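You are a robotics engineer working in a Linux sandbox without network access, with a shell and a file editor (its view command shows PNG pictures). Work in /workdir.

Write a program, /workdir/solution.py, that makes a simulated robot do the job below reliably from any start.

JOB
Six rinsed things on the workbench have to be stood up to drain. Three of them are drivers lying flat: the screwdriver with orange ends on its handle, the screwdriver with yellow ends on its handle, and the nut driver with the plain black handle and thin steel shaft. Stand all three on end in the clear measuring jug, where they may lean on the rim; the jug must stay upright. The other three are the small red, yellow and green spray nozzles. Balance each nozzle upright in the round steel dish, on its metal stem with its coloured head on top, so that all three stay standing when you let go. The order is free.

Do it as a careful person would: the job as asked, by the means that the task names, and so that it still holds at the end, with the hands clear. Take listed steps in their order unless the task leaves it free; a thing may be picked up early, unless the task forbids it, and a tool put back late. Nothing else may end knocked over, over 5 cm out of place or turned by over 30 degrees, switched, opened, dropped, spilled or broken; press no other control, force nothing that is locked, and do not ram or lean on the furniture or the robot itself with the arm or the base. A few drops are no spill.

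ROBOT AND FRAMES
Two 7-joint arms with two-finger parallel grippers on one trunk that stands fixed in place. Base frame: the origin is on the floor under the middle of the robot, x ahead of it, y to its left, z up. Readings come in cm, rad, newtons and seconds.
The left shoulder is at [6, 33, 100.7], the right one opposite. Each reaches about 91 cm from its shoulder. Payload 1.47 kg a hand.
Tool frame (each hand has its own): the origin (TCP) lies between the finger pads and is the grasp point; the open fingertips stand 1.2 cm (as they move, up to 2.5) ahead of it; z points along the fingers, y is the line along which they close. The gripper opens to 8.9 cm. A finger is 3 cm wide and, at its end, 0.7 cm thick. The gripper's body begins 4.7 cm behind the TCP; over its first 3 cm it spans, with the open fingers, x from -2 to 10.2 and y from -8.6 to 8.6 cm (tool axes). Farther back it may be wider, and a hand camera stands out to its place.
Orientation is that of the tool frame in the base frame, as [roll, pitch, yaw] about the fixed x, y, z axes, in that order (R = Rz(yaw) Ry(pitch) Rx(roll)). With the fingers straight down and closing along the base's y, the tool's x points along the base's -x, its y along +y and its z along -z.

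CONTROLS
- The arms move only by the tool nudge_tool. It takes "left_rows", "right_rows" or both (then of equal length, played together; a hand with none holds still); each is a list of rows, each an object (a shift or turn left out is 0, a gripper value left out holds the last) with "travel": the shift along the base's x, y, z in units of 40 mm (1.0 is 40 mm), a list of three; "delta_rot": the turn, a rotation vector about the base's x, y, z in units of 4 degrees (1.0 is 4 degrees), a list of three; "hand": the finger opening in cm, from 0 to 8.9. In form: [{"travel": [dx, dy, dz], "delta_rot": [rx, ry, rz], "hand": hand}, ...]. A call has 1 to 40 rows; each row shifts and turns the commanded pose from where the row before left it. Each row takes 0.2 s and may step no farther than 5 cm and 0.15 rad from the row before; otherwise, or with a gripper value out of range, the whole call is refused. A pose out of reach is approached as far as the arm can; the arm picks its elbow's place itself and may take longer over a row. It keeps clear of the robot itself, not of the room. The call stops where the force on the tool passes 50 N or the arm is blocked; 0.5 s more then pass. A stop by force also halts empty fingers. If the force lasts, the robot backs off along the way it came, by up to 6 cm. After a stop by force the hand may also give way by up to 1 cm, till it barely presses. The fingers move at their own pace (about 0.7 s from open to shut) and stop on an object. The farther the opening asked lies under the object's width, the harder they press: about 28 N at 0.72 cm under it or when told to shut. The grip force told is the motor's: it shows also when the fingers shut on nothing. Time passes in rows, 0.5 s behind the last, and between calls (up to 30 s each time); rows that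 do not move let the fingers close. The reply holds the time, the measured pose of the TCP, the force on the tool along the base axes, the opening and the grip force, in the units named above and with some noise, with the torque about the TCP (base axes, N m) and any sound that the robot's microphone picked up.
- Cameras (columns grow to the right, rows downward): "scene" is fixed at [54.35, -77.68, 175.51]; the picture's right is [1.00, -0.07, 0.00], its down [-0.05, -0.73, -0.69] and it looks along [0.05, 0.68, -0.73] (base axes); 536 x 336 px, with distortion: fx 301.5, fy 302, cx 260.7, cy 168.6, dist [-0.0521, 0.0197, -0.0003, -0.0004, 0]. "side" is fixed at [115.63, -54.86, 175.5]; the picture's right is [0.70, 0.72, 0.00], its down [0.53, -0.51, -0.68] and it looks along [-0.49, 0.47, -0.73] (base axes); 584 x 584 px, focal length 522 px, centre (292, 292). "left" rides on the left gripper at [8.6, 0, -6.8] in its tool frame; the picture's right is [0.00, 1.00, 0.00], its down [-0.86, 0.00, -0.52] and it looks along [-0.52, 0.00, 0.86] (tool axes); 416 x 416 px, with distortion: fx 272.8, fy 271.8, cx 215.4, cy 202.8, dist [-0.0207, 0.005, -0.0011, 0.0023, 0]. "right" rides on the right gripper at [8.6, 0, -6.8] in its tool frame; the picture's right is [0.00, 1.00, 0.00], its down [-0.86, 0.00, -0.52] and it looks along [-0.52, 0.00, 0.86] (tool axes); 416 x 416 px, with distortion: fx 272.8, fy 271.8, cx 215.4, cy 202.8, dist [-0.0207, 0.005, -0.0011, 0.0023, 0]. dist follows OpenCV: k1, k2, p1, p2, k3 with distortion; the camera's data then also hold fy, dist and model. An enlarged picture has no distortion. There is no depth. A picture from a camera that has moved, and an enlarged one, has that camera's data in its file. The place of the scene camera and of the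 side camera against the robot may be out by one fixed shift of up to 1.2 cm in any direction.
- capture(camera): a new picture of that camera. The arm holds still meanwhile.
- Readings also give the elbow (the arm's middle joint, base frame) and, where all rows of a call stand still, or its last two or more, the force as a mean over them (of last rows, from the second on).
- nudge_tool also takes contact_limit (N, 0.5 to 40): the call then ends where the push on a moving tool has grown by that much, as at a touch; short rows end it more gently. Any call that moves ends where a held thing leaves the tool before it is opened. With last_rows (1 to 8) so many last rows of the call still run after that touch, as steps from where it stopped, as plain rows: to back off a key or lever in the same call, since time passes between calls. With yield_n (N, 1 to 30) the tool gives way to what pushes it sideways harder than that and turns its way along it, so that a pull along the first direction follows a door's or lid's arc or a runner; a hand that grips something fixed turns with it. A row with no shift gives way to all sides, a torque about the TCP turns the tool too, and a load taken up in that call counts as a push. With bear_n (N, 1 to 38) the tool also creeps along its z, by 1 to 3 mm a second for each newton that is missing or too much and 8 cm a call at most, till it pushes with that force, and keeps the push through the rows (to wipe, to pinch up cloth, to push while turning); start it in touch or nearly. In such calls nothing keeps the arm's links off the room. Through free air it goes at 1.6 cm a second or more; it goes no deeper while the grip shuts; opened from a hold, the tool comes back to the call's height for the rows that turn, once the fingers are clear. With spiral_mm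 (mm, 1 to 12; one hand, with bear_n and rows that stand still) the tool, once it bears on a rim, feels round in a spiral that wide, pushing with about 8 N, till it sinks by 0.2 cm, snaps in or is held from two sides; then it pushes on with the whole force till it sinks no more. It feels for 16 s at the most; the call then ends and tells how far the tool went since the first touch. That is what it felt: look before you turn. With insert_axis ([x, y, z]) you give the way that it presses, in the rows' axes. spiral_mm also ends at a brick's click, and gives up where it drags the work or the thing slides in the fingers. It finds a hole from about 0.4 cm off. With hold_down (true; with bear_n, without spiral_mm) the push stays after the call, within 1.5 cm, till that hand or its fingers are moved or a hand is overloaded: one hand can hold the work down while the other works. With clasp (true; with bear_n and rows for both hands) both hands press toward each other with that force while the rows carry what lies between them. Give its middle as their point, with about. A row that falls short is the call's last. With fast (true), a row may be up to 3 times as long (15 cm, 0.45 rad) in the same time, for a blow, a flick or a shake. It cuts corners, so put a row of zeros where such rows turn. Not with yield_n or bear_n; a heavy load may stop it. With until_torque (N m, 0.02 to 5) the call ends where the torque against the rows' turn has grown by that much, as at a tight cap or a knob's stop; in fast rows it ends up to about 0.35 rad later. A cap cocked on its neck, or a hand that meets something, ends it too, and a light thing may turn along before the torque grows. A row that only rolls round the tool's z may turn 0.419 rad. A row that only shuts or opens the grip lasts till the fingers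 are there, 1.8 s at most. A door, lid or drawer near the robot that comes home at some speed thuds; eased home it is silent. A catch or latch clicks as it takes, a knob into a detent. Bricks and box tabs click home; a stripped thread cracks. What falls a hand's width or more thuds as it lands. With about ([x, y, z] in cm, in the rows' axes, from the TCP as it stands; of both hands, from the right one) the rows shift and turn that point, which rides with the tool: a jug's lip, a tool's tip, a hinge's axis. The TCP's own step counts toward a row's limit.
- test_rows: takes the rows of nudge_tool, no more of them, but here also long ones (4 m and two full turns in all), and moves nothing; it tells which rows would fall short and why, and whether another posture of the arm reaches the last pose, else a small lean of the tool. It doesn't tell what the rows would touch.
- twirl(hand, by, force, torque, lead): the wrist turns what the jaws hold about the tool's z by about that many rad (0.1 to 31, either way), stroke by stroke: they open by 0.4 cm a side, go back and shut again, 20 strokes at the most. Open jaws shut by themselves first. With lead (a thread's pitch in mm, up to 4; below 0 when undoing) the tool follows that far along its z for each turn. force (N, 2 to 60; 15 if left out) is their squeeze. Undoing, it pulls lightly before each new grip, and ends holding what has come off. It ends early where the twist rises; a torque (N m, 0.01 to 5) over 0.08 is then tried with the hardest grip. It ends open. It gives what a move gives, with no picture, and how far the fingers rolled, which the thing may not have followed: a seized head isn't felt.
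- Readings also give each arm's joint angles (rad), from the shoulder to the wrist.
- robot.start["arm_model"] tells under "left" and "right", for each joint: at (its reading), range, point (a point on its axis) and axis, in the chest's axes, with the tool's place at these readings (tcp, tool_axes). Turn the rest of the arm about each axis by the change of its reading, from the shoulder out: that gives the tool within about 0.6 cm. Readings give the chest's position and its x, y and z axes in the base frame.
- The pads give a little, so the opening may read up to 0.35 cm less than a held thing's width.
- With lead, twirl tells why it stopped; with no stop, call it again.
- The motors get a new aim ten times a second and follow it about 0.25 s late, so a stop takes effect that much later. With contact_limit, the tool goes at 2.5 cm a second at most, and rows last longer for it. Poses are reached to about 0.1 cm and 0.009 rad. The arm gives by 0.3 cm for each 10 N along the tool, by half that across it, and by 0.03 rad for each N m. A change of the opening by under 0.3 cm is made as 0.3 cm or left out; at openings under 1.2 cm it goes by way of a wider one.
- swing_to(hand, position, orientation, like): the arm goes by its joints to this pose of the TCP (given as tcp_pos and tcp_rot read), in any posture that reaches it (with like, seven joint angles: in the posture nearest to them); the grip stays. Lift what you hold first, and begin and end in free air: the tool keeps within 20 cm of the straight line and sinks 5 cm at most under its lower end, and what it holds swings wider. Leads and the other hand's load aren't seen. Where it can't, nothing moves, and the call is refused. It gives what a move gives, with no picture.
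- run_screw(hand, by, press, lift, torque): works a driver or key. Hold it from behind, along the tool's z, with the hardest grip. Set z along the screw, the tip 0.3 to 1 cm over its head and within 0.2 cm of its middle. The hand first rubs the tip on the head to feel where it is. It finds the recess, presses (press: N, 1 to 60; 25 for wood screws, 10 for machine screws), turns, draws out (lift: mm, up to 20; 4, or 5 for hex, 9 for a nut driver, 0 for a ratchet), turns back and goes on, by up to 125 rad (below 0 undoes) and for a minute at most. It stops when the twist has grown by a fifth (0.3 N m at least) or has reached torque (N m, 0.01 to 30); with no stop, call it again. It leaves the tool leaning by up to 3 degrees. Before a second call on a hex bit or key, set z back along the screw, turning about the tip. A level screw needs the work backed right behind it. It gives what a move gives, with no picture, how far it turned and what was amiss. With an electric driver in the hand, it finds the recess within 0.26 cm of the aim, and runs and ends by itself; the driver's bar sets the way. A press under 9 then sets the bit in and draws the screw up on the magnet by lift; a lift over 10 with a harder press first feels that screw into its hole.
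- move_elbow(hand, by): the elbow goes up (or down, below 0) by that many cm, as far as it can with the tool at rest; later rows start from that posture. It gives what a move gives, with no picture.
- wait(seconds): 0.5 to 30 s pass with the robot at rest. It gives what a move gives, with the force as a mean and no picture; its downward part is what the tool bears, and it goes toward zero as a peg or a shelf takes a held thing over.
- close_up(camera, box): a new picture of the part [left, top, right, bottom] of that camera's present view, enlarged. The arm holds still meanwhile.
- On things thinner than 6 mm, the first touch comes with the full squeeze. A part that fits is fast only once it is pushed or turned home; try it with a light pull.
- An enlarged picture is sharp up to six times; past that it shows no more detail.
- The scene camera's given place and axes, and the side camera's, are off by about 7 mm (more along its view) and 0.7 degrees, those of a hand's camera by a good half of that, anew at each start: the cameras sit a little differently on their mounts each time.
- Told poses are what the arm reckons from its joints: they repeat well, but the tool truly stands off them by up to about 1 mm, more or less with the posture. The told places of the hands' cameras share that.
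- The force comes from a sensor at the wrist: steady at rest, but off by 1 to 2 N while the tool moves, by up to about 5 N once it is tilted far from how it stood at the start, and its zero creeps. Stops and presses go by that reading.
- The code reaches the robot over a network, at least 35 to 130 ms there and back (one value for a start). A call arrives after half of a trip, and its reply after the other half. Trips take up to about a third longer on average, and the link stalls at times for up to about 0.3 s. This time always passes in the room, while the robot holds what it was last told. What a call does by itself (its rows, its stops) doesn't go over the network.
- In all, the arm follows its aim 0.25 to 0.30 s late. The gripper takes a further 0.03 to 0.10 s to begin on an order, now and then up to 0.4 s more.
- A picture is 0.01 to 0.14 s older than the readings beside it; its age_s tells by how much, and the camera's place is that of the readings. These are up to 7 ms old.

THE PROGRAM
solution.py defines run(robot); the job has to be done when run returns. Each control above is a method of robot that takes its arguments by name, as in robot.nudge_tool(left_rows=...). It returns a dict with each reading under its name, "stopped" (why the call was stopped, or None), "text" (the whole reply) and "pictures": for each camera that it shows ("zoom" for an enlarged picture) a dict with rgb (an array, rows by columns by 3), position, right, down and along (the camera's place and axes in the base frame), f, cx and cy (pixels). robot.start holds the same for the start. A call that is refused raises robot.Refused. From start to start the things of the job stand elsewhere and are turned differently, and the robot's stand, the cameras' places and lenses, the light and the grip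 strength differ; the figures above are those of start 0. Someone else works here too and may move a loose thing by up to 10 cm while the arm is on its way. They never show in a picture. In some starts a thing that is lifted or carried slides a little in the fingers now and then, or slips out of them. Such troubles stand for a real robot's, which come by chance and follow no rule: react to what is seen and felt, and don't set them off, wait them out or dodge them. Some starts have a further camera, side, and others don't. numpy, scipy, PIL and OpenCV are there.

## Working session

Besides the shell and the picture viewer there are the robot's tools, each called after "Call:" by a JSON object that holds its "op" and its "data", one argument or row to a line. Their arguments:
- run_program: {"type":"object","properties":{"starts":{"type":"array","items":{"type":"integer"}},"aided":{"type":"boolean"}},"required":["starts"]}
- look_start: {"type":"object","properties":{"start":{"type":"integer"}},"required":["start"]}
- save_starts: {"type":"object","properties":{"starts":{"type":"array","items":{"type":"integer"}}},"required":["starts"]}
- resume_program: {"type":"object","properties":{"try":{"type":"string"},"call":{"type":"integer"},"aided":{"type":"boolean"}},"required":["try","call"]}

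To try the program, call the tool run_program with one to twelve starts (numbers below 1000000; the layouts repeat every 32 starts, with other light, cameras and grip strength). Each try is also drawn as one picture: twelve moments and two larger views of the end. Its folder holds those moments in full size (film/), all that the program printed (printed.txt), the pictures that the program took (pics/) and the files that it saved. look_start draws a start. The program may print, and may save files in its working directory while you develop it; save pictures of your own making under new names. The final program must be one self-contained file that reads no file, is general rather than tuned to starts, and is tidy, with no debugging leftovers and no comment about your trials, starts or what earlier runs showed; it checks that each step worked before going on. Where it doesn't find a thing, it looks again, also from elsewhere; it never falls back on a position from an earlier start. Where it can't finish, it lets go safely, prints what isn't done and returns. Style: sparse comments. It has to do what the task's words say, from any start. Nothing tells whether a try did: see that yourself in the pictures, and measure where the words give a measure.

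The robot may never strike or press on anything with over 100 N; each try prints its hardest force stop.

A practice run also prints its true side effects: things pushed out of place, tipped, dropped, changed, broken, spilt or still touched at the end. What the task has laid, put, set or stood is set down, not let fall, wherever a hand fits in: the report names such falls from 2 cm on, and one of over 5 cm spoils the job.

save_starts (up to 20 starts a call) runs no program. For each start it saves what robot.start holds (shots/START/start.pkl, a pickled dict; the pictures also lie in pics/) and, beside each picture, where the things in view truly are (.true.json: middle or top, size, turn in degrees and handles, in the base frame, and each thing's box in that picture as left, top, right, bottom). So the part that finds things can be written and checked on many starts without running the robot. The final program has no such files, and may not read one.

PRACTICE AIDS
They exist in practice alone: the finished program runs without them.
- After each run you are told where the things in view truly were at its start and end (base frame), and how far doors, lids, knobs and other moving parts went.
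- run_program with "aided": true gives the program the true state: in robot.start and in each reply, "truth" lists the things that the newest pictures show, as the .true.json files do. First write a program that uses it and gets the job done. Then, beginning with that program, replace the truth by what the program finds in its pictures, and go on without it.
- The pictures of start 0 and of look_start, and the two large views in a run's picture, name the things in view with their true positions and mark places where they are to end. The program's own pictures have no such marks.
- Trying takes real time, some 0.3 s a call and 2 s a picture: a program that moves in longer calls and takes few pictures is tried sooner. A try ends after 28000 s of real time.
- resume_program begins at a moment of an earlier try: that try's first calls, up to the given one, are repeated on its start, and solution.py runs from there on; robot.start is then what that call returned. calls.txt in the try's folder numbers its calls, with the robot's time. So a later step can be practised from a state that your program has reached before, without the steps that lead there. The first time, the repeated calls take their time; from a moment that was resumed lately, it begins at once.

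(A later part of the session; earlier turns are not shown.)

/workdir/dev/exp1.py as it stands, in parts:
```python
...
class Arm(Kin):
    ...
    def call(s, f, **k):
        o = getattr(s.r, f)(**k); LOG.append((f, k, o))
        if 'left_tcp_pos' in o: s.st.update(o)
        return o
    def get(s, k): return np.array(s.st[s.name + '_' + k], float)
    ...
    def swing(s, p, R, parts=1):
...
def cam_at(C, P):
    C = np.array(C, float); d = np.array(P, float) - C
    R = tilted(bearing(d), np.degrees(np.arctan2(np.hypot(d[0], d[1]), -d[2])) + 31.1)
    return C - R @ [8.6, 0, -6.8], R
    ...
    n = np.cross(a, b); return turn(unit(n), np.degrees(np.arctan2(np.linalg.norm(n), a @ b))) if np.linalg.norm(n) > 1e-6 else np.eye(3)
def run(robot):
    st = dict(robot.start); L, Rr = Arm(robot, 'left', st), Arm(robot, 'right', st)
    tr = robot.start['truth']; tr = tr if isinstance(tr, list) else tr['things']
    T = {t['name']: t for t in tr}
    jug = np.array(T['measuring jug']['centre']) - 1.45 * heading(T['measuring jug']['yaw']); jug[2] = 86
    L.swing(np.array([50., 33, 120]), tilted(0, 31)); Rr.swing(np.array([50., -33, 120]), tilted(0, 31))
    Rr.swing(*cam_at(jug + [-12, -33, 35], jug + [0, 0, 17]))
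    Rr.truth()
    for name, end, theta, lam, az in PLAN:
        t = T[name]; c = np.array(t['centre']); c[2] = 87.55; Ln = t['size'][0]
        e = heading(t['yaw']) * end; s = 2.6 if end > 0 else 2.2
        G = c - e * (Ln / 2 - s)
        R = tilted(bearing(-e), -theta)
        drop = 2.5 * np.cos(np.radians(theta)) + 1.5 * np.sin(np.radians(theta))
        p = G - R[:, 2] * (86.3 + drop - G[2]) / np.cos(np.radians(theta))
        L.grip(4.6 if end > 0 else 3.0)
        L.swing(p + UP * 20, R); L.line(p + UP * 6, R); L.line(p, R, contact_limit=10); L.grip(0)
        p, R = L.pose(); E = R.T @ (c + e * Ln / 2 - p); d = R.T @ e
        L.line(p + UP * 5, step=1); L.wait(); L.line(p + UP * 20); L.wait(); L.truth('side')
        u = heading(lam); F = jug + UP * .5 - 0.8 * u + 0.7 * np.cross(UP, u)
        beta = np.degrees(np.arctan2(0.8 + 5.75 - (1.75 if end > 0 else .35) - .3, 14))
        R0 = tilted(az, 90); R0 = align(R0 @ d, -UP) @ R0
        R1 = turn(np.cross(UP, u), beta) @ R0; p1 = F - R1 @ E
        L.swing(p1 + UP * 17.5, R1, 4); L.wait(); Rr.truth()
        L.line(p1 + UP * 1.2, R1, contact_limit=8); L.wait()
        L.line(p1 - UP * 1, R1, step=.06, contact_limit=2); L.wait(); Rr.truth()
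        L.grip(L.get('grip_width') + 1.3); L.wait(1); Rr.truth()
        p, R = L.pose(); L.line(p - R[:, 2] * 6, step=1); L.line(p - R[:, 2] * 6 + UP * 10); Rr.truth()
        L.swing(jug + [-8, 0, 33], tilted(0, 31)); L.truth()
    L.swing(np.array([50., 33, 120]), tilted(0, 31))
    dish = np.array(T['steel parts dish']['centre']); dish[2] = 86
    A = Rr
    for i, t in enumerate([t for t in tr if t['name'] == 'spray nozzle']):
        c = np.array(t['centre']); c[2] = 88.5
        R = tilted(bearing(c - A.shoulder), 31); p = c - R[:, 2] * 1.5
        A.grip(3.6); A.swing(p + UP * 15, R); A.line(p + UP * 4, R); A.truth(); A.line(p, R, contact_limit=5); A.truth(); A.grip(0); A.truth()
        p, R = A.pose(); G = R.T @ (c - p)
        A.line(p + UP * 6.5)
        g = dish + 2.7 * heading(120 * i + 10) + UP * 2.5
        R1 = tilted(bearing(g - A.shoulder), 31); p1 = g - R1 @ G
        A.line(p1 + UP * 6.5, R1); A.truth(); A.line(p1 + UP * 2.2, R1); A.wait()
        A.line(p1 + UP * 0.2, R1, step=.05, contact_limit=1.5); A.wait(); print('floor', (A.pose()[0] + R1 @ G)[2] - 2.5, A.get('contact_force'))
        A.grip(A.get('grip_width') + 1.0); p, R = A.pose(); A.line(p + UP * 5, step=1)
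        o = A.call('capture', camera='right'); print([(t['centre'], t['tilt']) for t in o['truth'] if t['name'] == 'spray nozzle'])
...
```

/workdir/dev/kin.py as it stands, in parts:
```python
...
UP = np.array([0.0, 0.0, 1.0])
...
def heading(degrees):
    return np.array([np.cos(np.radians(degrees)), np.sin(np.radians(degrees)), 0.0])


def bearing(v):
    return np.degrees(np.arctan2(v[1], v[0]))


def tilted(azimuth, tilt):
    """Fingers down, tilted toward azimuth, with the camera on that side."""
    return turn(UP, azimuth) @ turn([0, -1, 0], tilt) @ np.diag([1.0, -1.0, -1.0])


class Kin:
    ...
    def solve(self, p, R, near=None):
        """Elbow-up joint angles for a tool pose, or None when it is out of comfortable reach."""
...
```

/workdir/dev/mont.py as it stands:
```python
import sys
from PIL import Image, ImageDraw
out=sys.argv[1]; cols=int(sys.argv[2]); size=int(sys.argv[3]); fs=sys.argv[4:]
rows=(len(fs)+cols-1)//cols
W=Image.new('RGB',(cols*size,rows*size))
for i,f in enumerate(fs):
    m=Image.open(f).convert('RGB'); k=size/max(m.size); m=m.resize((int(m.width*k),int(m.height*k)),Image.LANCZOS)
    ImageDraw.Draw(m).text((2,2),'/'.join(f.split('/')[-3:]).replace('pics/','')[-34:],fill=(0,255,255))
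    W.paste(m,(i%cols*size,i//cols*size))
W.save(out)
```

```bash
cd /workdir; sed -n '7,13p;23,33p' runs/009_start6/full.txt | cut -c1-200; sed -n '46,60p' runs/009_start6/full.txt | cut -c1-200; P=runs/009_start6/pics; python3 dev/mont.py m.png 4 400 $(ls $P/*right.png | tail -16 | head -12)
```

```text
left line [56.43 28.7  89.2 ] t 20.7 p [56.33 28.62 89.09] F [-0.2 -0.1 -0.3] T [-0.01 -0.04  0.01] w 2.96 q [ 0.69  0.02 -0.6   2.45 -0.13  0.25 -2.94] 
left grip 0 t 21.7 p [56.46 28.66 89.19] F [ 0.5 -0.2  0.2] T [ 0.02 -0.02  0.02] w 0.6 q [ 0.69  0.02 -0.6   2.44 -0.13  0.25 -2.94] 
left line [56.46 28.66 94.19] t 23.3 p [56.4  28.68 94.13] F [-0.1 -0.6 -0.3] T [0.07 0.   0.04] w 0.6 q [ 0.67 -0.11 -0.58  2.39 -0.24  0.41 -2.87] 
left wait t 24.4 p [56.41 28.69 94.15] F [-0.2 -0.6 -0.2] T [0.08 0.02 0.04] w 0.6 q [ 0.67 -0.11 -0.58  2.39 -0.24  0.41 -2.87] 
left line [ 56.46  28.66 109.19] t 26.6 p [ 56.46  28.63 109.19] F [ 0.2 -0.1 -0.9] T [0.01 0.06 0.  ] w 0.08 q [ 0.72 -0.28 -0.55  2.08 -0.28  0.88 -2.85] 
left wait t 27.8 p [ 56.46  28.63 109.18] F [ 0.  -0.3  0. ] T [ 0.04 -0.01  0.02] w 0.0 q [ 0.72 -0.28 -0.55  2.08 -0.28  0.88 -2.85] 
left swing [ 68.31   4.37 122.01] like [ 0.33  0.23  0.05  1.39  0.33  0.79 -0.76] t 33.3 p [ 68.33   4.41 122.04] F [ 0.2 -0.4  0. ] T [ 0.04 -0.01  0.02] w 0.0 q [ 0.34  0.23  0.04  1.39  0.33  0.79
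left swing [ 59.49   9.54 119.  ] like [ 0.51  0.02 -0.01  1.57 -0.28  1.08  0.58] t 60.9 p [ 59.5    9.56 119.  ] F [ 0.3 -0.4 -0.1] T [0.04 0.01 0.03] w 1.27 q [ 0.37  0.02  0.13  1.57 -0.28  1.08  
left grip 3.0 t 61.9 p [ 59.49   9.55 119.  ] F [ 0.1 -0.2 -0.1] T [0.02 0.   0.01] w 3.0 q [ 0.37  0.02  0.13  1.57 -0.28  1.08  0.58] 
left swing [ 56.5   42.93 109.2 ] like [-1.19 -0.34  0.87  2.05  0.39  0.9   2.86] t 65.2 p [ 56.5   42.92 109.2 ] F [ 0.3 -0.2  0.1] T [0.02 0.03 0.02] w 3.0 q [-1.16 -0.33  0.85  2.05  0.37  0.9   2
left line [56.5  42.93 95.2 ] t 67.4 p [56.52 42.86 95.21] F [ 0.2 -0.3  0.2] T [0.03 0.05 0.02] w 3.0 q [-1.2  -0.15  1.    2.34  0.27  0.46  2.95] 
left line [56.5  42.93 89.2 ] t 70.4 p [56.5  42.99 89.16] F [ 0.4  0.1 -0.3] T [-0.02  0.03  0.  ] w 3.0 q [-2.   -0.17  1.83  2.39  0.49  0.29  2.78] 
left grip 0 t 71.6 p [56.5  43.   89.17] F [ 0.4  0.6 -0.1] T [-0.03  0.03  0.02] w 0.75 q [-2.   -0.17  1.83  2.39  0.49  0.29  2.78] 
left line [56.5  43.   94.17] t 73.2 p [56.53 43.   94.25] F [-0.5 -0.1 -0.4] T [-0.01 -0.03 -0.02] w 0.72 q [-1.54 -0.26  1.34  2.33  0.53  0.47  2.76] 
left wait t 74.3 p [56.52 43.   94.21] F [-0.4 -0.1 -0.1] T [ 0.   -0.08  0.  ] w 0.72 q [-1.54 -0.26  1.34  2.33  0.53  0.47  2.75] 
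left line [ 56.5   43.   109.17] t 76.5 p [ 56.42  43.   109.12] F [ 0.1 -0.1 -1. ] T [0.01 0.06 0.01] w 0.72 q [-1.38 -0.43  1.    2.04  0.53  0.96  2.77] 
left wait t 77.7 p [ 56.44  42.99 109.13] F [ 0.1 -0.2 -0.9] T [0.01 0.07 0.02] w 0.72 q [-1.38 -0.43  1.    2.04  0.53  0.95  2.77] 
left swing [ 61.31  14.95 121.86] like [-0.09  0.02  0.03  1.87  1.55  1.29 -2.09] t 86.3 p [ 61.38  14.94 121.85] F [ 0.1 -0.5 -1.2] T [ 0.05 -0.01  0.02] w 0.72 q [-0.35  0.02  0.29  1.86  1.55  1.2
right swing [ 59.73 -33.2  104.79] like [-0.   -0.16  0.    2.2  -0.    0.56  0.  ] t 121.1 p [ 59.77 -33.17 104.77] F [-0.2 -0.5  0.4] T [0.04 0.   0.07] w 3.56 q [-0.03 -0.16  0.02  2.2   0.    0.56
right line [ 59.73 -33.2   93.79] t 122.8 p [ 59.68 -33.21  93.82] F [ 0.  -0.3  0.4] T [0.03 0.03 0.07] w 3.56 q [-0.03 -0.01  0.02  2.38 -0.01  0.24  0.  ] 
right line [ 59.73 -33.2   89.79] t 125.1 p [ 59.7  -33.2   89.78] F [-0.3 -0.3  0.2] T [ 0.02 -0.03  0.07] w 3.56 q [-0.03  0.08  0.02  2.41 -0.02  0.11  0.01] 
right grip 0 t 126.3 p [ 59.72 -33.2   89.79] F [ 0.2 -0.3  0.2] T [0.03 0.03 0.07] w 2.12 q [-0.03  0.08  0.03  2.42 -0.    0.1   0.  ] 
right line [ 59.72 -33.2   96.29] t 127.8 p [ 59.66 -33.18  96.3 ] F [-0.2 -0.2  0. ] T [ 0.01 -0.02  0.06] w 2.12 q [-0.03 -0.06  0.03  2.35  0.01  0.3  -0.01] 
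right line [ 77.92 -12.74  96.3 ] t 131.2 p [ 77.91 -12.85  96.22] F [-0.1 -0.5  0.2] T [0.04 0.02 0.07] w 2.12 q [ 0.17  0.62  0.13  1.4  -0.12  0.59  0.07] 
right line [ 77.92 -12.74  92.  ] t 132.4 p [ 77.92 -12.68  92.07] F [ 0.  -0.4  0. ] T [0.02 0.01 0.07] w 2.12 q [ 0.18  0.67  0.12  1.45 -0.13  0.49  0.08] 
right wait t 133.6 p [ 77.92 -12.65  92.07] F [ 0.2 -0.4  0.2] T [0.04 0.04 0.07] w 2.12 q [ 0.18  0.67  0.12  1.45 -0.13  0.49  0.08] 
right line [ 77.92 -12.74  90.  ] t 138.1 p [ 77.91 -12.63  91.15] F [-0.2 -0.4  0.6] T [ 0.03 -0.01  0.06] w 2.12 q [ 0.18  0.68  0.12  1.45 -0.13  0.47  0.08] stopped in row 20 (right hand): the for
right wait t 139.2 p [ 77.91 -12.63  91.16] F [ 0.  -0.3  0.5] T [0.02 0.04 0.07] w 2.12 q [ 0.18  0.68  0.12  1.45 -0.13  0.47  0.08] 
right grip 3.12 t 140.2 p [ 77.91 -12.63  91.15] F [-0.2 -0.2  0.4] T [0.01 0.   0.06] w 3.08 q [ 0.18  0.68  0.12  1.45 -0.13  0.47  0.08] 
right line [ 77.91 -12.63  96.15] t 141.8 p [ 77.92 -12.67  96.11] F [ 0.  -0.4  0.3] T [0.02 0.03 0.06] w 3.08 q [ 0.18  0.63  0.13  1.4  -0.12  0.58  0.07] 
right line [ 77.91 -12.63 106.15] t 143.8 p [ 77.93 -12.61 106.27] F [ 0.3 -0.2  0.4] T [0.01 0.05 0.06] w 3.08 q [ 0.18  0.59  0.14  1.18 -0.1   0.85  0.05] 
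right grip 3.6 t 144.8 p [ 77.91 -12.56 106.13] F [ 0.2 -0.4  0.2] T [0.05 0.03 0.07] w 3.6 q [ 0.18  0.59  0.14  1.18 -0.1   0.85  0.05] 
right swing [ 70.93 -27.86 104.79] like [ 0.08  0.21  0.    1.76 -0.    0.63  0.  ] t 147.0 p [ 70.97 -27.77 104.78] F [ 0.2 -0.2  0.3] T [0.01 0.03 0.06] w 3.6 q [ 0.07  0.21  0.01  1.76  0.    0.63 
```

View /workdir/m.png

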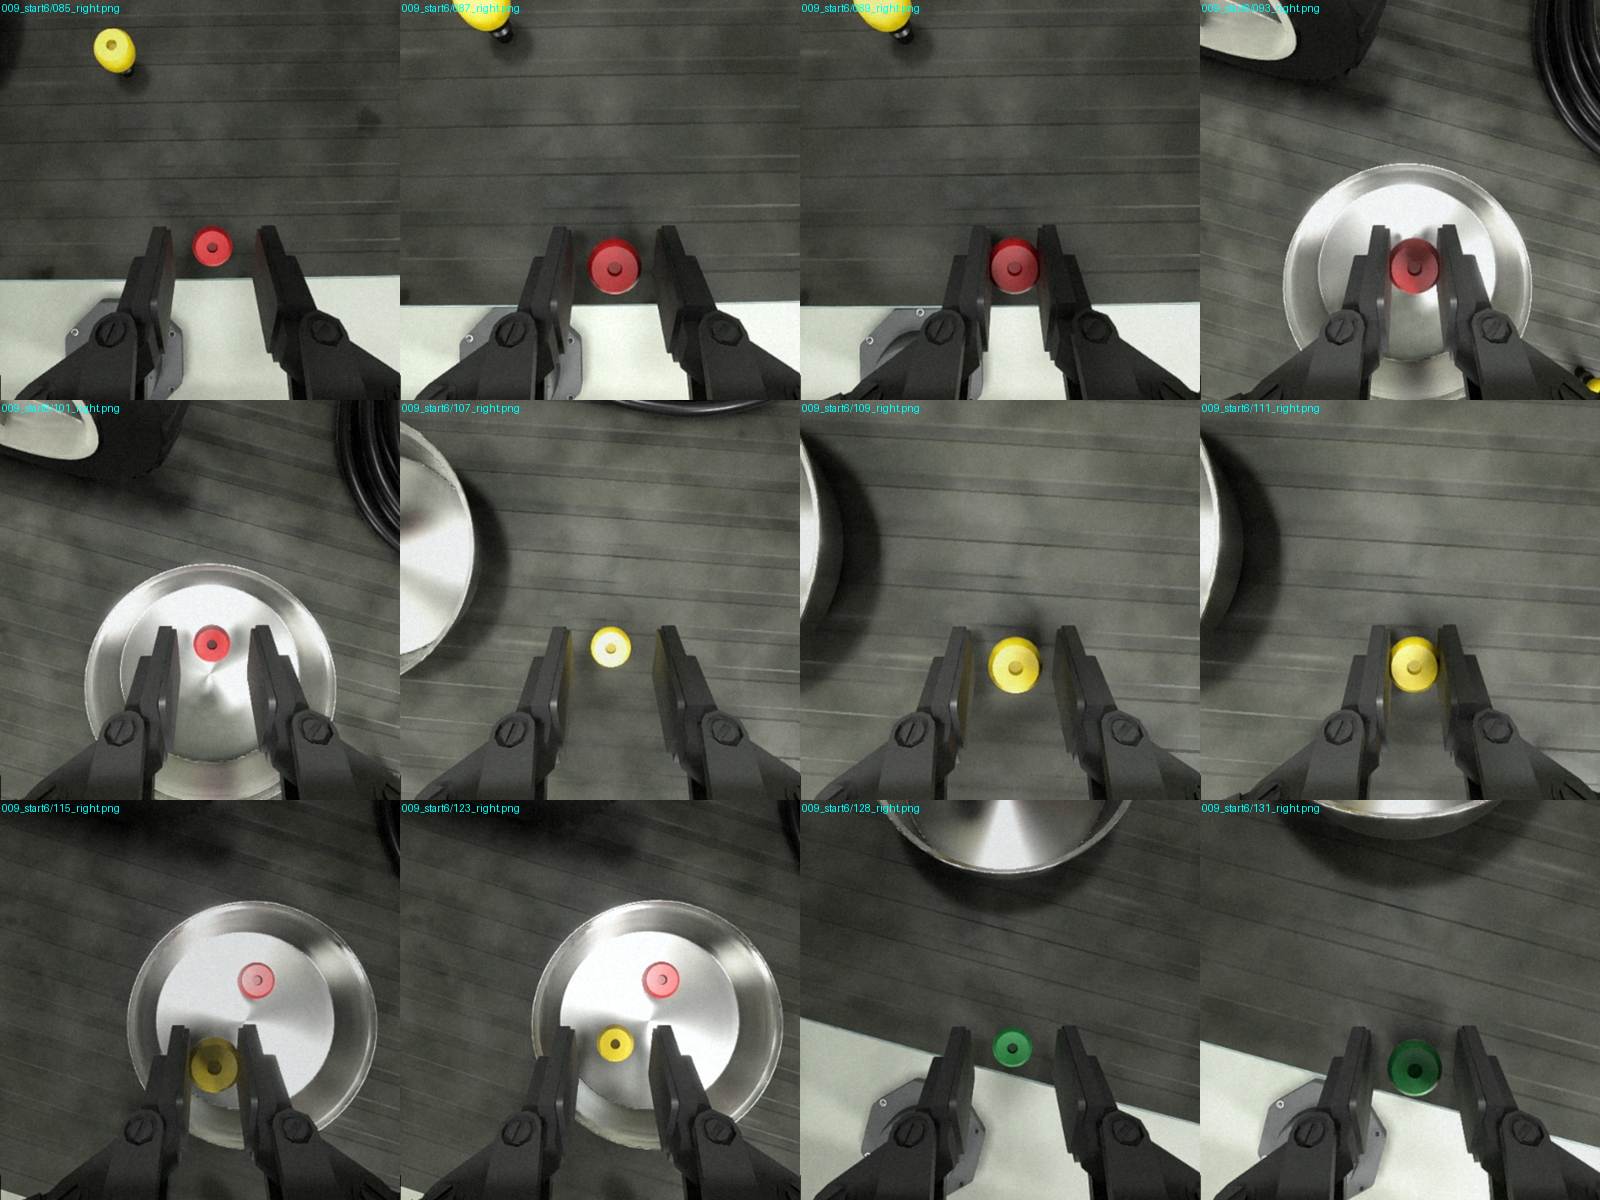

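```bash
cd /workdir; python3 - <<'E'
k=open('dev/kin.py').read(); e=open('dev/exp1.py').read()
e=e[:e.index('def run(')]
e+='''
def run(robot):
    st = dict(robot.start); L, Rr = Arm(robot, 'left', st), Arm(robot, 'right', st)
    tr = robot.start['truth']
    T = {t['name']: t for t in tr}
    D = []
    def shot(A, tag, box=None):
        o = A.call('capture', camera=A.name) if box is None else A.call('close_up', camera=A.name, box=box)
        D.append(dict(tag=tag, hand=A.name, pic=list(o['pictures'].values())[0], pose=A.pose(), w=float(A.get('grip_width')), truth=o['truth']))
    def down(A, P, h=40):
        for back in range(0, 40, 4):
            C = np.array([P[0], P[1], 86. + h]) - back * heading(bearing(P - A.shoulder))
            for lean in (np.degrees(np.arctan2(back, h)),):
                R = tilted(bearing(P - A.shoulder), 31.1 + lean); p = C - R @ [8.6, 0, -6.8]
                if A.solve(p, R) is not None: return A.swing(p, R)
    jug = np.array(T['measuring jug']['centre']) - 1.45 * heading(T['measuring jug']['yaw']); jug[2] = 86
    for A, s in ((L, 1), (Rr, -1)):
        A.swing(np.array([42., 35 * s, 125]), tilted(0, 45))
        shot(A, 'ready'); shot(A, 'fingerL', [0, 208, 208, 416]); shot(A, 'fingerR', [208, 208, 416, 416])
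    drv = np.mean([t['centre'] for t in tr if 'driver' in t['name']], 0)
    noz = np.mean([t['centre'] for t in tr if 'nozzle' in t['name']], 0)
    dish = np.array(T['steel parts dish']['centre'])
    A, B = (L, Rr) if drv[1] > 0 else (Rr, L)
    n = heading(0 if drv[1] > 0 else -45)
    down(A, drv - 3 * n); shot(A, 'drivers'); shot(A, 'driversZ', [83, 45, 333, 295])
    down(A, jug - 3 * n); shot(A, 'jug')
    A.swing(np.array([42., A.shoulder[1], 125]), tilted(0, 45))
    down(Rr, dish - 3 * n); shot(Rr, 'dish')
    down(Rr, noz - 3 * n); shot(Rr, 'nozzles')
    side = np.cross(UP, n) * (-1 if B is Rr else 1)
    Rr.swing(np.array([42., -35, 125]), tilted(0, 45))
    pose = cam_at(jug - 14 * n + 30 * side + 36 * UP, jug + 17 * UP)
    if B.solve(*pose) is not None:
        B.swing(*pose); shot(B, 'watch', [88, 88, 328, 328])
    pickle.dump(dict(shots=D, truth=tr), open('data.pkl', 'wb'))
'''
open('solution.py','w').write(k+e)
E
```

```text
(no output)
```

Call:
{"op": "run_program", "data": {
  "starts": [32,33,34,35,36,37,38,39],
  "aided": true
}}

```text
start 32: the program ran to its end; ended at 24 s after 21 calls; force stops 0; side effects: none; picture: runs/010_start32/film.png
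truly, at the start (base frame, cm): cross screwdriver middle [75.0, 29.0, 87.5], turned 0.0 degrees; measuring jug middle [75.7, 13.7, 93.2], turned 65.0 degrees; flat screwdriver middle [75.0, 35.0, 87.5], turned 0.0 degrees; nut driver middle [65.9, 51.9, 87.5], turned 75.0 degrees; spray nozzle middle [72.4, -36.3, 87.5], turned -29.0 degrees; steel parts dish middle [74.6, -11.0, 88.1], turned 113.0 degrees; spray nozzle middle [80.3, -46.2, 87.5], turned 46.0 degrees; spray nozzle middle [79.4, -36.9, 87.5], turned 22.0 degrees
truly, at the end (base frame, cm): cross screwdriver middle [75.0, 29.0, 87.5], turned 0.0 degrees; measuring jug middle [75.7, 13.7, 93.2], turned 65.0 degrees; flat screwdriver middle [75.0, 35.0, 87.5], turned 0.0 degrees; nut driver middle [65.9, 51.9, 87.5], turned 75.0 degrees; spray nozzle middle [72.4, -36.3, 87.5], turned -29.0 degrees; steel parts dish middle [74.6, -11.0, 88.1], turned 113.0 degrees; spray nozzle middle [80.3, -46.2, 87.5], turned 46.0 degrees; spray nozzle middle [79.4, -36.9, 87.5], turned 22.0 degrees; off button middle [96.6, 3.8, 119.4], slid to -0.0 (shut 0.0, open 0.4); on button middle [96.6, 3.8, 121.4], slid to -0.0 (shut 0.0, open 0.4); wheel middle [94.3, 6.6, 96.2], turned to -0.0 degrees (shut 0.0, open 360.0); warning tag middle [103.9, -10.6, 109.9], turned to -0.0 degrees (shut 0.0, open 80.0)
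truly, parts that move: coupler sleeve slides from 0 (shut) to 5 (open) mm: -0 at the start, -0 to -0 on the way, -0 at the end; off button slides from 0 (shut) to 4 (open) mm: -0 at the start, -0 to -0 on the way, -0 at the end; on button slides from 0 (shut) to 4 (open) mm: -0 at the start, -0 to -0 on the way, -0 at the end; wheel turns from 0 (shut) to 360 (open) degrees: -0 at the start, -0 to -0 on the way, -0 at the end; warning tag turns from 0 (shut) to 80 (open) degrees: -0 at the start, -0 to -0 on the way, -0 at the end

start 33: the program ran to its end; ended at 24 s after 21 calls; force stops 0; side effects: none; picture: runs/010_start33/film.png
truly, at the start (base frame, cm): cross screwdriver middle [65.0, 19.0, 87.5], turned 0.0 degrees; measuring jug middle [63.1, 4.1, 93.2], turned -48.0 degrees; flat screwdriver middle [63.0, 35.5, 87.5], turned -84.0 degrees; nut driver middle [73.1, 39.6, 87.5], turned -86.0 degrees; spray nozzle middle [56.2, -28.8, 87.5], turned -164.0 degrees; steel parts dish middle [59.5, -17.2, 88.1], turned 15.0 degrees; spray nozzle middle [75.4, -47.1, 87.5], turned 67.0 degrees; spray nozzle middle [64.3, -42.2, 87.5], turned -32.0 degrees
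truly, at the end (base frame, cm): cross screwdriver middle [65.0, 19.0, 87.5], turned 0.0 degrees; measuring jug middle [63.1, 4.1, 93.2], turned -48.0 degrees; flat screwdriver middle [63.0, 35.5, 87.5], turned -84.0 degrees; nut driver middle [73.1, 39.6, 87.5], turned -86.0 degrees; spray nozzle middle [56.2, -28.8, 87.5], turned -164.0 degrees; steel parts dish middle [59.5, -17.2, 88.1], turned 15.0 degrees; spray nozzle middle [75.4, -47.1, 87.5], turned 67.0 degrees; spray nozzle middle [64.3, -42.2, 87.5], turned -32.0 degrees; on button middle [86.6, -6.2, 121.4], slid to -0.0 (shut 0.0, open 0.4); wheel middle [84.3, -3.4, 96.2], turned to -0.0 degrees (shut 0.0, open 360.0); warning tag middle [93.9, -20.6, 109.9], turned to -0.0 degrees (shut 0.0, open 80.0)
truly, parts that move: coupler sleeve slides from 0 (shut) to 5 (open) mm: -0 at the start, -0 to -0 on the way, -0 at the end; on button slides from 0 (shut) to 4 (open) mm: -0 at the start, -0 to -0 on the way, -0 at the end; wheel turns from 0 (shut) to 360 (open) degrees: -0 at the start, -0 to -0 on the way, -0 at the end; warning tag turns from 0 (shut) to 80 (open) degrees: -0 at the start, -0 to -0 on the way, -0 at the end

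start 34: the program ran to its end; ended at 22 s after 19 calls; force stops 0; side effects: none; picture: runs/010_start34/film.png
truly, at the start (base frame, cm): cross screwdriver middle [70.0, -29.0, 87.5], turned -45.0 degrees; measuring jug middle [62.0, -41.1, 93.2], turned 52.0 degrees; flat screwdriver middle [74.3, -24.7, 87.5], turned -45.0 degrees; nut driver middle [83.2, -8.0, 87.5], turned 52.0 degrees; spray nozzle middle [24.2, -76.1, 87.5], turned 58.0 degrees; steel parts dish middle [47.7, -58.5, 88.1], turned -21.0 degrees; spray nozzle middle [15.1, -78.1, 87.5], turned 158.0 degrees; spray nozzle middle [28.9, -55.1, 87.5], turned -109.0 degrees
truly, at the end (base frame, cm): cross screwdriver middle [70.0, -29.0, 87.5], turned -45.0 degrees; measuring jug middle [62.0, -41.1, 93.2], turned 52.0 degrees; flat screwdriver middle [74.3, -24.7, 87.5], turned -45.0 degrees; nut driver middle [83.2, -8.0, 87.5], turned 52.0 degrees; spray nozzle middle [24.2, -76.1, 87.5], turned 58.0 degrees; steel parts dish middle [47.7, -58.5, 88.1], turned -21.0 degrees; spray nozzle middle [15.1, -78.1, 87.5], turned 158.0 degrees; spray nozzle middle [28.9, -55.1, 87.5], turned -109.0 degrees; on button middle [67.5, -62.1, 121.4], slid to -0.0 (shut 0.0, open 0.4); off button middle [67.5, -62.1, 119.4], slid to -0.0 (shut 0.0, open 0.4)
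truly, parts that move: on button slides from 0 (shut) to 4 (open) mm: -0 at the start, -0 to -0 on the way, -0 at the end; off button slides from 0 (shut) to 4 (open) mm: -0 at the start, -0 to -0 on the way, -0 at the end; coupler sleeve slides from 0 (shut) to 5 (open) mm: -0 at the start, -0 to -0 on the way, -0 at the end; wheel turns from 0 (shut) to 360 (open) degrees: -0 at the start, -0 to -0 on the way, -0 at the end; warning tag turns from 0 (shut) to 80 (open) degrees: -0 at the start, -0 to -0 on the way, -0 at the end

start 35: the program ran to its end; ended at 23 s after 21 calls; force stops 0; side effects: none; picture: runs/010_start35/film.png
truly, at the start (base frame, cm): cross screwdriver middle [70.0, 24.0, 87.5], turned 0.0 degrees; measuring jug middle [75.3, 3.9, 93.2], turned 23.0 degrees; flat screwdriver middle [70.0, 30.0, 87.5], turned 0.0 degrees; nut driver middle [70.0, 45.2, 87.5], turned -70.0 degrees; spray nozzle middle [81.9, -13.4, 87.5], turned -67.0 degrees; steel parts dish middle [65.5, -29.6, 88.1], turned 5.0 degrees; spray nozzle middle [65.2, -45.0, 87.5], turned -25.0 degrees; spray nozzle middle [59.3, -55.3, 87.5], turned 79.0 degrees
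truly, at the end (base frame, cm): cross screwdriver middle [70.0, 24.0, 87.5], turned 0.0 degrees; measuring jug middle [75.3, 3.9, 93.2], turned 23.0 degrees; flat screwdriver middle [70.0, 30.0, 87.5], turned 0.0 degrees; nut driver middle [70.0, 45.2, 87.5], turned -70.0 degrees; spray nozzle middle [81.9, -13.4, 87.5], turned -67.0 degrees; steel parts dish middle [65.5, -29.6, 88.1], turned 5.0 degrees; spray nozzle middle [65.2, -45.0, 87.5], turned -25.0 degrees; spray nozzle middle [59.3, -55.3, 87.5], turned 79.0 degrees; off button middle [91.6, -1.2, 119.4], slid to -0.0 (shut 0.0, open 0.4); on button middle [91.6, -1.2, 121.4], slid to -0.0 (shut 0.0, open 0.4); warning tag middle [98.9, -15.5, 109.9], turned to -0.0 degrees (shut 0.0, open 80.0); wheel middle [89.3, 1.6, 96.2], turned to -0.0 degrees (shut 0.0, open 360.0)
truly, parts that move: coupler sleeve slides from 0 (shut) to 5 (open) mm: -0 at the start, -0 to -0 on the way, -0 at the end; off button slides from 0 (shut) to 4 (open) mm: -0 at the start, -0 to -0 on the way, -0 at the end; on button slides from 0 (shut) to 4 (open) mm: -0 at the start, -0 to -0 on the way, -0 at the end; wheel turns from 0 (shut) to 360 (open) degrees: -0 at the start, -0 to -0 on the way, -0 at the end; warning tag turns from 0 (shut) to 80 (open) degrees: -0 at the start, -0 to -0 on the way, -0 at the end

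start 36: the program ran to its end; ended at 24 s after 21 calls; force stops 0; side effects: none; picture: runs/010_start36/film.png
truly, at the start (base frame, cm): cross screwdriver middle [65.0, 24.0, 87.5], turned 0.0 degrees; measuring jug middle [60.1, 8.0, 93.2], turned 174.0 degrees; flat screwdriver middle [65.0, 30.0, 87.5], turned 0.0 degrees; nut driver middle [67.0, 45.7, 87.5], turned -121.0 degrees; spray nozzle middle [62.8, -40.3, 87.5], turned -3.0 degrees; steel parts dish middle [72.9, -13.3, 88.1], turned -172.0 degrees; spray nozzle middle [69.9, -24.5, 87.5], turned 169.0 degrees; spray nozzle middle [73.5, -42.4, 87.5], turned 168.0 degrees
truly, at the end (base frame, cm): cross screwdriver middle [65.0, 24.0, 87.5], turned 0.0 degrees; measuring jug middle [60.1, 8.0, 93.2], turned 174.0 degrees; flat screwdriver middle [65.0, 30.0, 87.5], turned 0.0 degrees; nut driver middle [67.0, 45.7, 87.5], turned -121.0 degrees; spray nozzle middle [62.8, -40.3, 87.5], turned -3.0 degrees; steel parts dish middle [72.9, -13.3, 88.1], turned -172.0 degrees; spray nozzle middle [69.9, -24.5, 87.5], turned 169.0 degrees; spray nozzle middle [73.5, -42.4, 87.5], turned 168.0 degrees; off button middle [86.6, -1.2, 119.4], slid to -0.0 (shut 0.0, open 0.4); on button middle [86.6, -1.2, 121.4], slid to -0.0 (shut 0.0, open 0.4); wheel middle [84.3, 1.6, 96.2], turned to -0.0 degrees (shut 0.0, open 360.0); warning tag middle [93.9, -15.6, 109.9], turned to -0.0 degrees (shut 0.0, open 80.0); coupler sleeve middle [86.8, 31.8, 120.9], slid to -0.0 (shut 0.0, open 0.5)
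truly, parts that move: coupler sleeve slides from 0 (shut) to 5 (open) mm: -0 at the start, -0 to -0 on the way, -0 at the end; on button slides from 0 (shut) to 4 (open) mm: -0 at the start, -0 to -0 on the way, -0 at the end; wheel turns from 0 (shut) to 360 (open) degrees: -0 at the start, -0 to -0 on the way, -0 at the end; warning tag turns from 0 (shut) to 80 (open) degrees: -0 at the start, -0 to -0 on the way, -0 at the end; motor fan turns from 0 (shut) to 360 (open) degrees: 0 at the start, 0 to 0 on the way, 0 at the end; off button slides from 0 (shut) to 4 (open) mm: -0 at the start, -0 to -0 on the way, -0 at the end

start 37: the program ran to its end; ended at 23 s after 21 calls; force stops 0; side effects: none; picture: runs/010_start37/film.png
truly, at the start (base frame, cm): cross screwdriver middle [70.0, 24.0, 87.5], turned 0.0 degrees; measuring jug middle [70.3, 10.7, 93.2], turned 148.0 degrees; flat screwdriver middle [70.0, 30.0, 87.5], turned 0.0 degrees; nut driver middle [66.2, 44.7, 87.5], turned -88.0 degrees; spray nozzle middle [75.9, -40.8, 87.5], turned 168.0 degrees; steel parts dish middle [69.8, -15.3, 88.1], turned -100.0 degrees; spray nozzle middle [81.4, -45.4, 87.5], turned 123.0 degrees; spray nozzle middle [63.5, -32.3, 87.5], turned 7.0 degrees
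truly, at the end (base frame, cm): cross screwdriver middle [70.0, 24.0, 87.5], turned 0.0 degrees; measuring jug middle [70.3, 10.7, 93.2], turned 148.0 degrees; flat screwdriver middle [70.0, 30.0, 87.5], turned 0.0 degrees; nut driver middle [66.2, 44.7, 87.5], turned -88.0 degrees; spray nozzle middle [75.9, -40.8, 87.5], turned 168.0 degrees; steel parts dish middle [69.8, -15.3, 88.1], turned -100.0 degrees; spray nozzle middle [81.4, -45.4, 87.5], turned 123.0 degrees; spray nozzle middle [63.5, -32.3, 87.5], turned 7.0 degrees; off button middle [91.6, -1.2, 119.4], slid to -0.0 (shut 0.0, open 0.4); on button middle [91.6, -1.2, 121.4], slid to -0.0 (shut 0.0, open 0.4); wheel middle [89.3, 1.6, 96.2], turned to -0.0 degrees (shut 0.0, open 360.0); warning tag middle [98.9, -15.5, 109.9], turned to -0.0 degrees (shut 0.0, open 80.0)
truly, parts that move: coupler sleeve slides from 0 (shut) to 5 (open) mm: -0 at the start, -0 to -0 on the way, -0 at the end; off button slides from 0 (shut) to 4 (open) mm: -0 at the start, -0 to -0 on the way, -0 at the end; on button slides from 0 (shut) to 4 (open) mm: -0 at the start, -0 to -0 on the way, -0 at the end; wheel turns from 0 (shut) to 360 (open) degrees: -0 at the start, -0 to -0 on the way, -0 at the end; warning tag turns from 0 (shut) to 80 (open) degrees: -0 at the start, -0 to -0 on the way, -0 at the end

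start 38: the program ran to its end; ended at 23 s after 21 calls; force stops 0; side effects: none; picture: runs/010_start38/film.png
truly, at the start (base frame, cm): cross screwdriver middle [65.2, 28.7, 87.5], turned -180.0 degrees; measuring jug middle [66.2, 10.2, 93.2], turned 153.0 degrees; flat screwdriver middle [65.6, 44.7, 87.5], turned -169.0 degrees; nut driver middle [70.0, 36.0, 87.5], turned 0.0 degrees; spray nozzle middle [60.5, -33.2, 87.5], turned -106.0 degrees; steel parts dish middle [76.0, -13.0, 88.1], turned -114.0 degrees; spray nozzle middle [71.7, -27.8, 87.5], turned -115.0 degrees; spray nozzle middle [60.1, -17.7, 87.5], turned -4.0 degrees
truly, at the end (base frame, cm): cross screwdriver middle [65.2, 28.7, 87.5], turned -180.0 degrees; measuring jug middle [66.2, 10.2, 93.2], turned 153.0 degrees; flat screwdriver middle [65.6, 44.7, 87.5], turned -169.0 degrees; nut driver middle [70.0, 36.0, 87.5], turned 0.0 degrees; spray nozzle middle [60.5, -33.2, 87.5], turned -106.0 degrees; steel parts dish middle [76.0, -13.0, 88.1], turned -114.0 degrees; spray nozzle middle [71.7, -27.8, 87.5], turned -115.0 degrees; spray nozzle middle [60.1, -17.7, 87.5], turned -4.0 degrees; off button middle [91.6, -1.2, 119.4], slid to -0.0 (shut 0.0, open 0.4); on button middle [91.6, -1.2, 121.4], slid to -0.0 (shut 0.0, open 0.4); wheel middle [89.3, 1.6, 96.2], turned to -0.0 degrees (shut 0.0, open 360.0); warning tag middle [98.9, -15.6, 109.9], turned to -0.0 degrees (shut 0.0, open 80.0)
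truly, parts that move: coupler sleeve slides from 0 (shut) to 5 (open) mm: -0 at the start, -0 to -0 on the way, -0 at the end; off button slides from 0 (shut) to 4 (open) mm: -0 at the start, -0 to -0 on the way, -0 at the end; on button slides from 0 (shut) to 4 (open) mm: -0 at the start, -0 to -0 on the way, -0 at the end; wheel turns from 0 (shut) to 360 (open) degrees: -0 at the start, -0 to -0 on the way, -0 at the end; warning tag turns from 0 (shut) to 80 (open) degrees: -0 at the start, -0 to -0 on the way, -0 at the end; motor fan turns from 0 (shut) to 360 (open) degrees: 0 at the start, 0 to 0 on the way, 0 at the end

start 39: the program ran to its end; ended at 22 s after 21 calls; force stops 0; side effects: none; picture: runs/010_start39/film.png
truly, at the start (base frame, cm): cross screwdriver middle [70.0, 19.0, 87.5], turned 0.0 degrees; measuring jug middle [66.5, 1.8, 93.2], turned -155.0 degrees; flat screwdriver middle [70.0, 25.0, 87.5], turned 0.0 degrees; nut driver middle [66.2, 40.3, 87.5], turned 66.0 degrees; spray nozzle middle [72.6, -28.1, 87.5], turned -113.0 degrees; steel parts dish middle [70.0, -17.0, 88.1], turned -90.0 degrees; spray nozzle middle [70.8, -56.6, 87.5], turned -150.0 degrees; spray nozzle middle [61.9, -29.9, 87.5], turned -35.0 degrees
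truly, at the end (base frame, cm): cross screwdriver middle [70.0, 19.0, 87.5], turned 0.0 degrees; measuring jug middle [66.5, 1.8, 93.2], turned -155.0 degrees; flat screwdriver middle [70.0, 25.0, 87.5], turned 0.0 degrees; nut driver middle [66.2, 40.3, 87.5], turned 66.0 degrees; spray nozzle middle [72.6, -28.1, 87.5], turned -113.0 degrees; steel parts dish middle [70.0, -17.0, 88.1], turned -90.0 degrees; spray nozzle middle [70.8, -56.6, 87.5], turned -150.0 degrees; spray nozzle middle [61.9, -29.9, 87.5], turned -35.0 degrees; off button middle [91.6, -6.2, 119.4], slid to -0.0 (shut 0.0, open 0.4); on button middle [91.6, -6.2, 121.4], slid to -0.0 (shut 0.0, open 0.4); wheel middle [89.3, -3.4, 96.2], turned to -0.0 degrees (shut 0.0, open 360.0); warning tag middle [98.9, -20.6, 109.9], turned to -0.0 degrees (shut 0.0, open 80.0)
truly, parts that move: coupler sleeve slides from 0 (shut) to 5 (open) mm: -0 at the start, -0 to -0 on the way, -0 at the end; off button slides from 0 (shut) to 4 (open) mm: -0 at the start, -0 to -0 on the way, -0 at the end; on button slides from 0 (shut) to 4 (open) mm: -0 at the start, -0 to -0 on the way, -0 at the end; wheel turns from 0 (shut) to 360 (open) degrees: -0 at the start, -0 to -0 on the way, -0 at the end; warning tag turns from 0 (shut) to 80 (open) degrees: -0 at the start, -0 to -0 on the way, -0 at the end; motor fan turns from 0 (shut) to 360 (open) degrees: 0 at the start, 0 to 0 on the way, 0 at the end
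```

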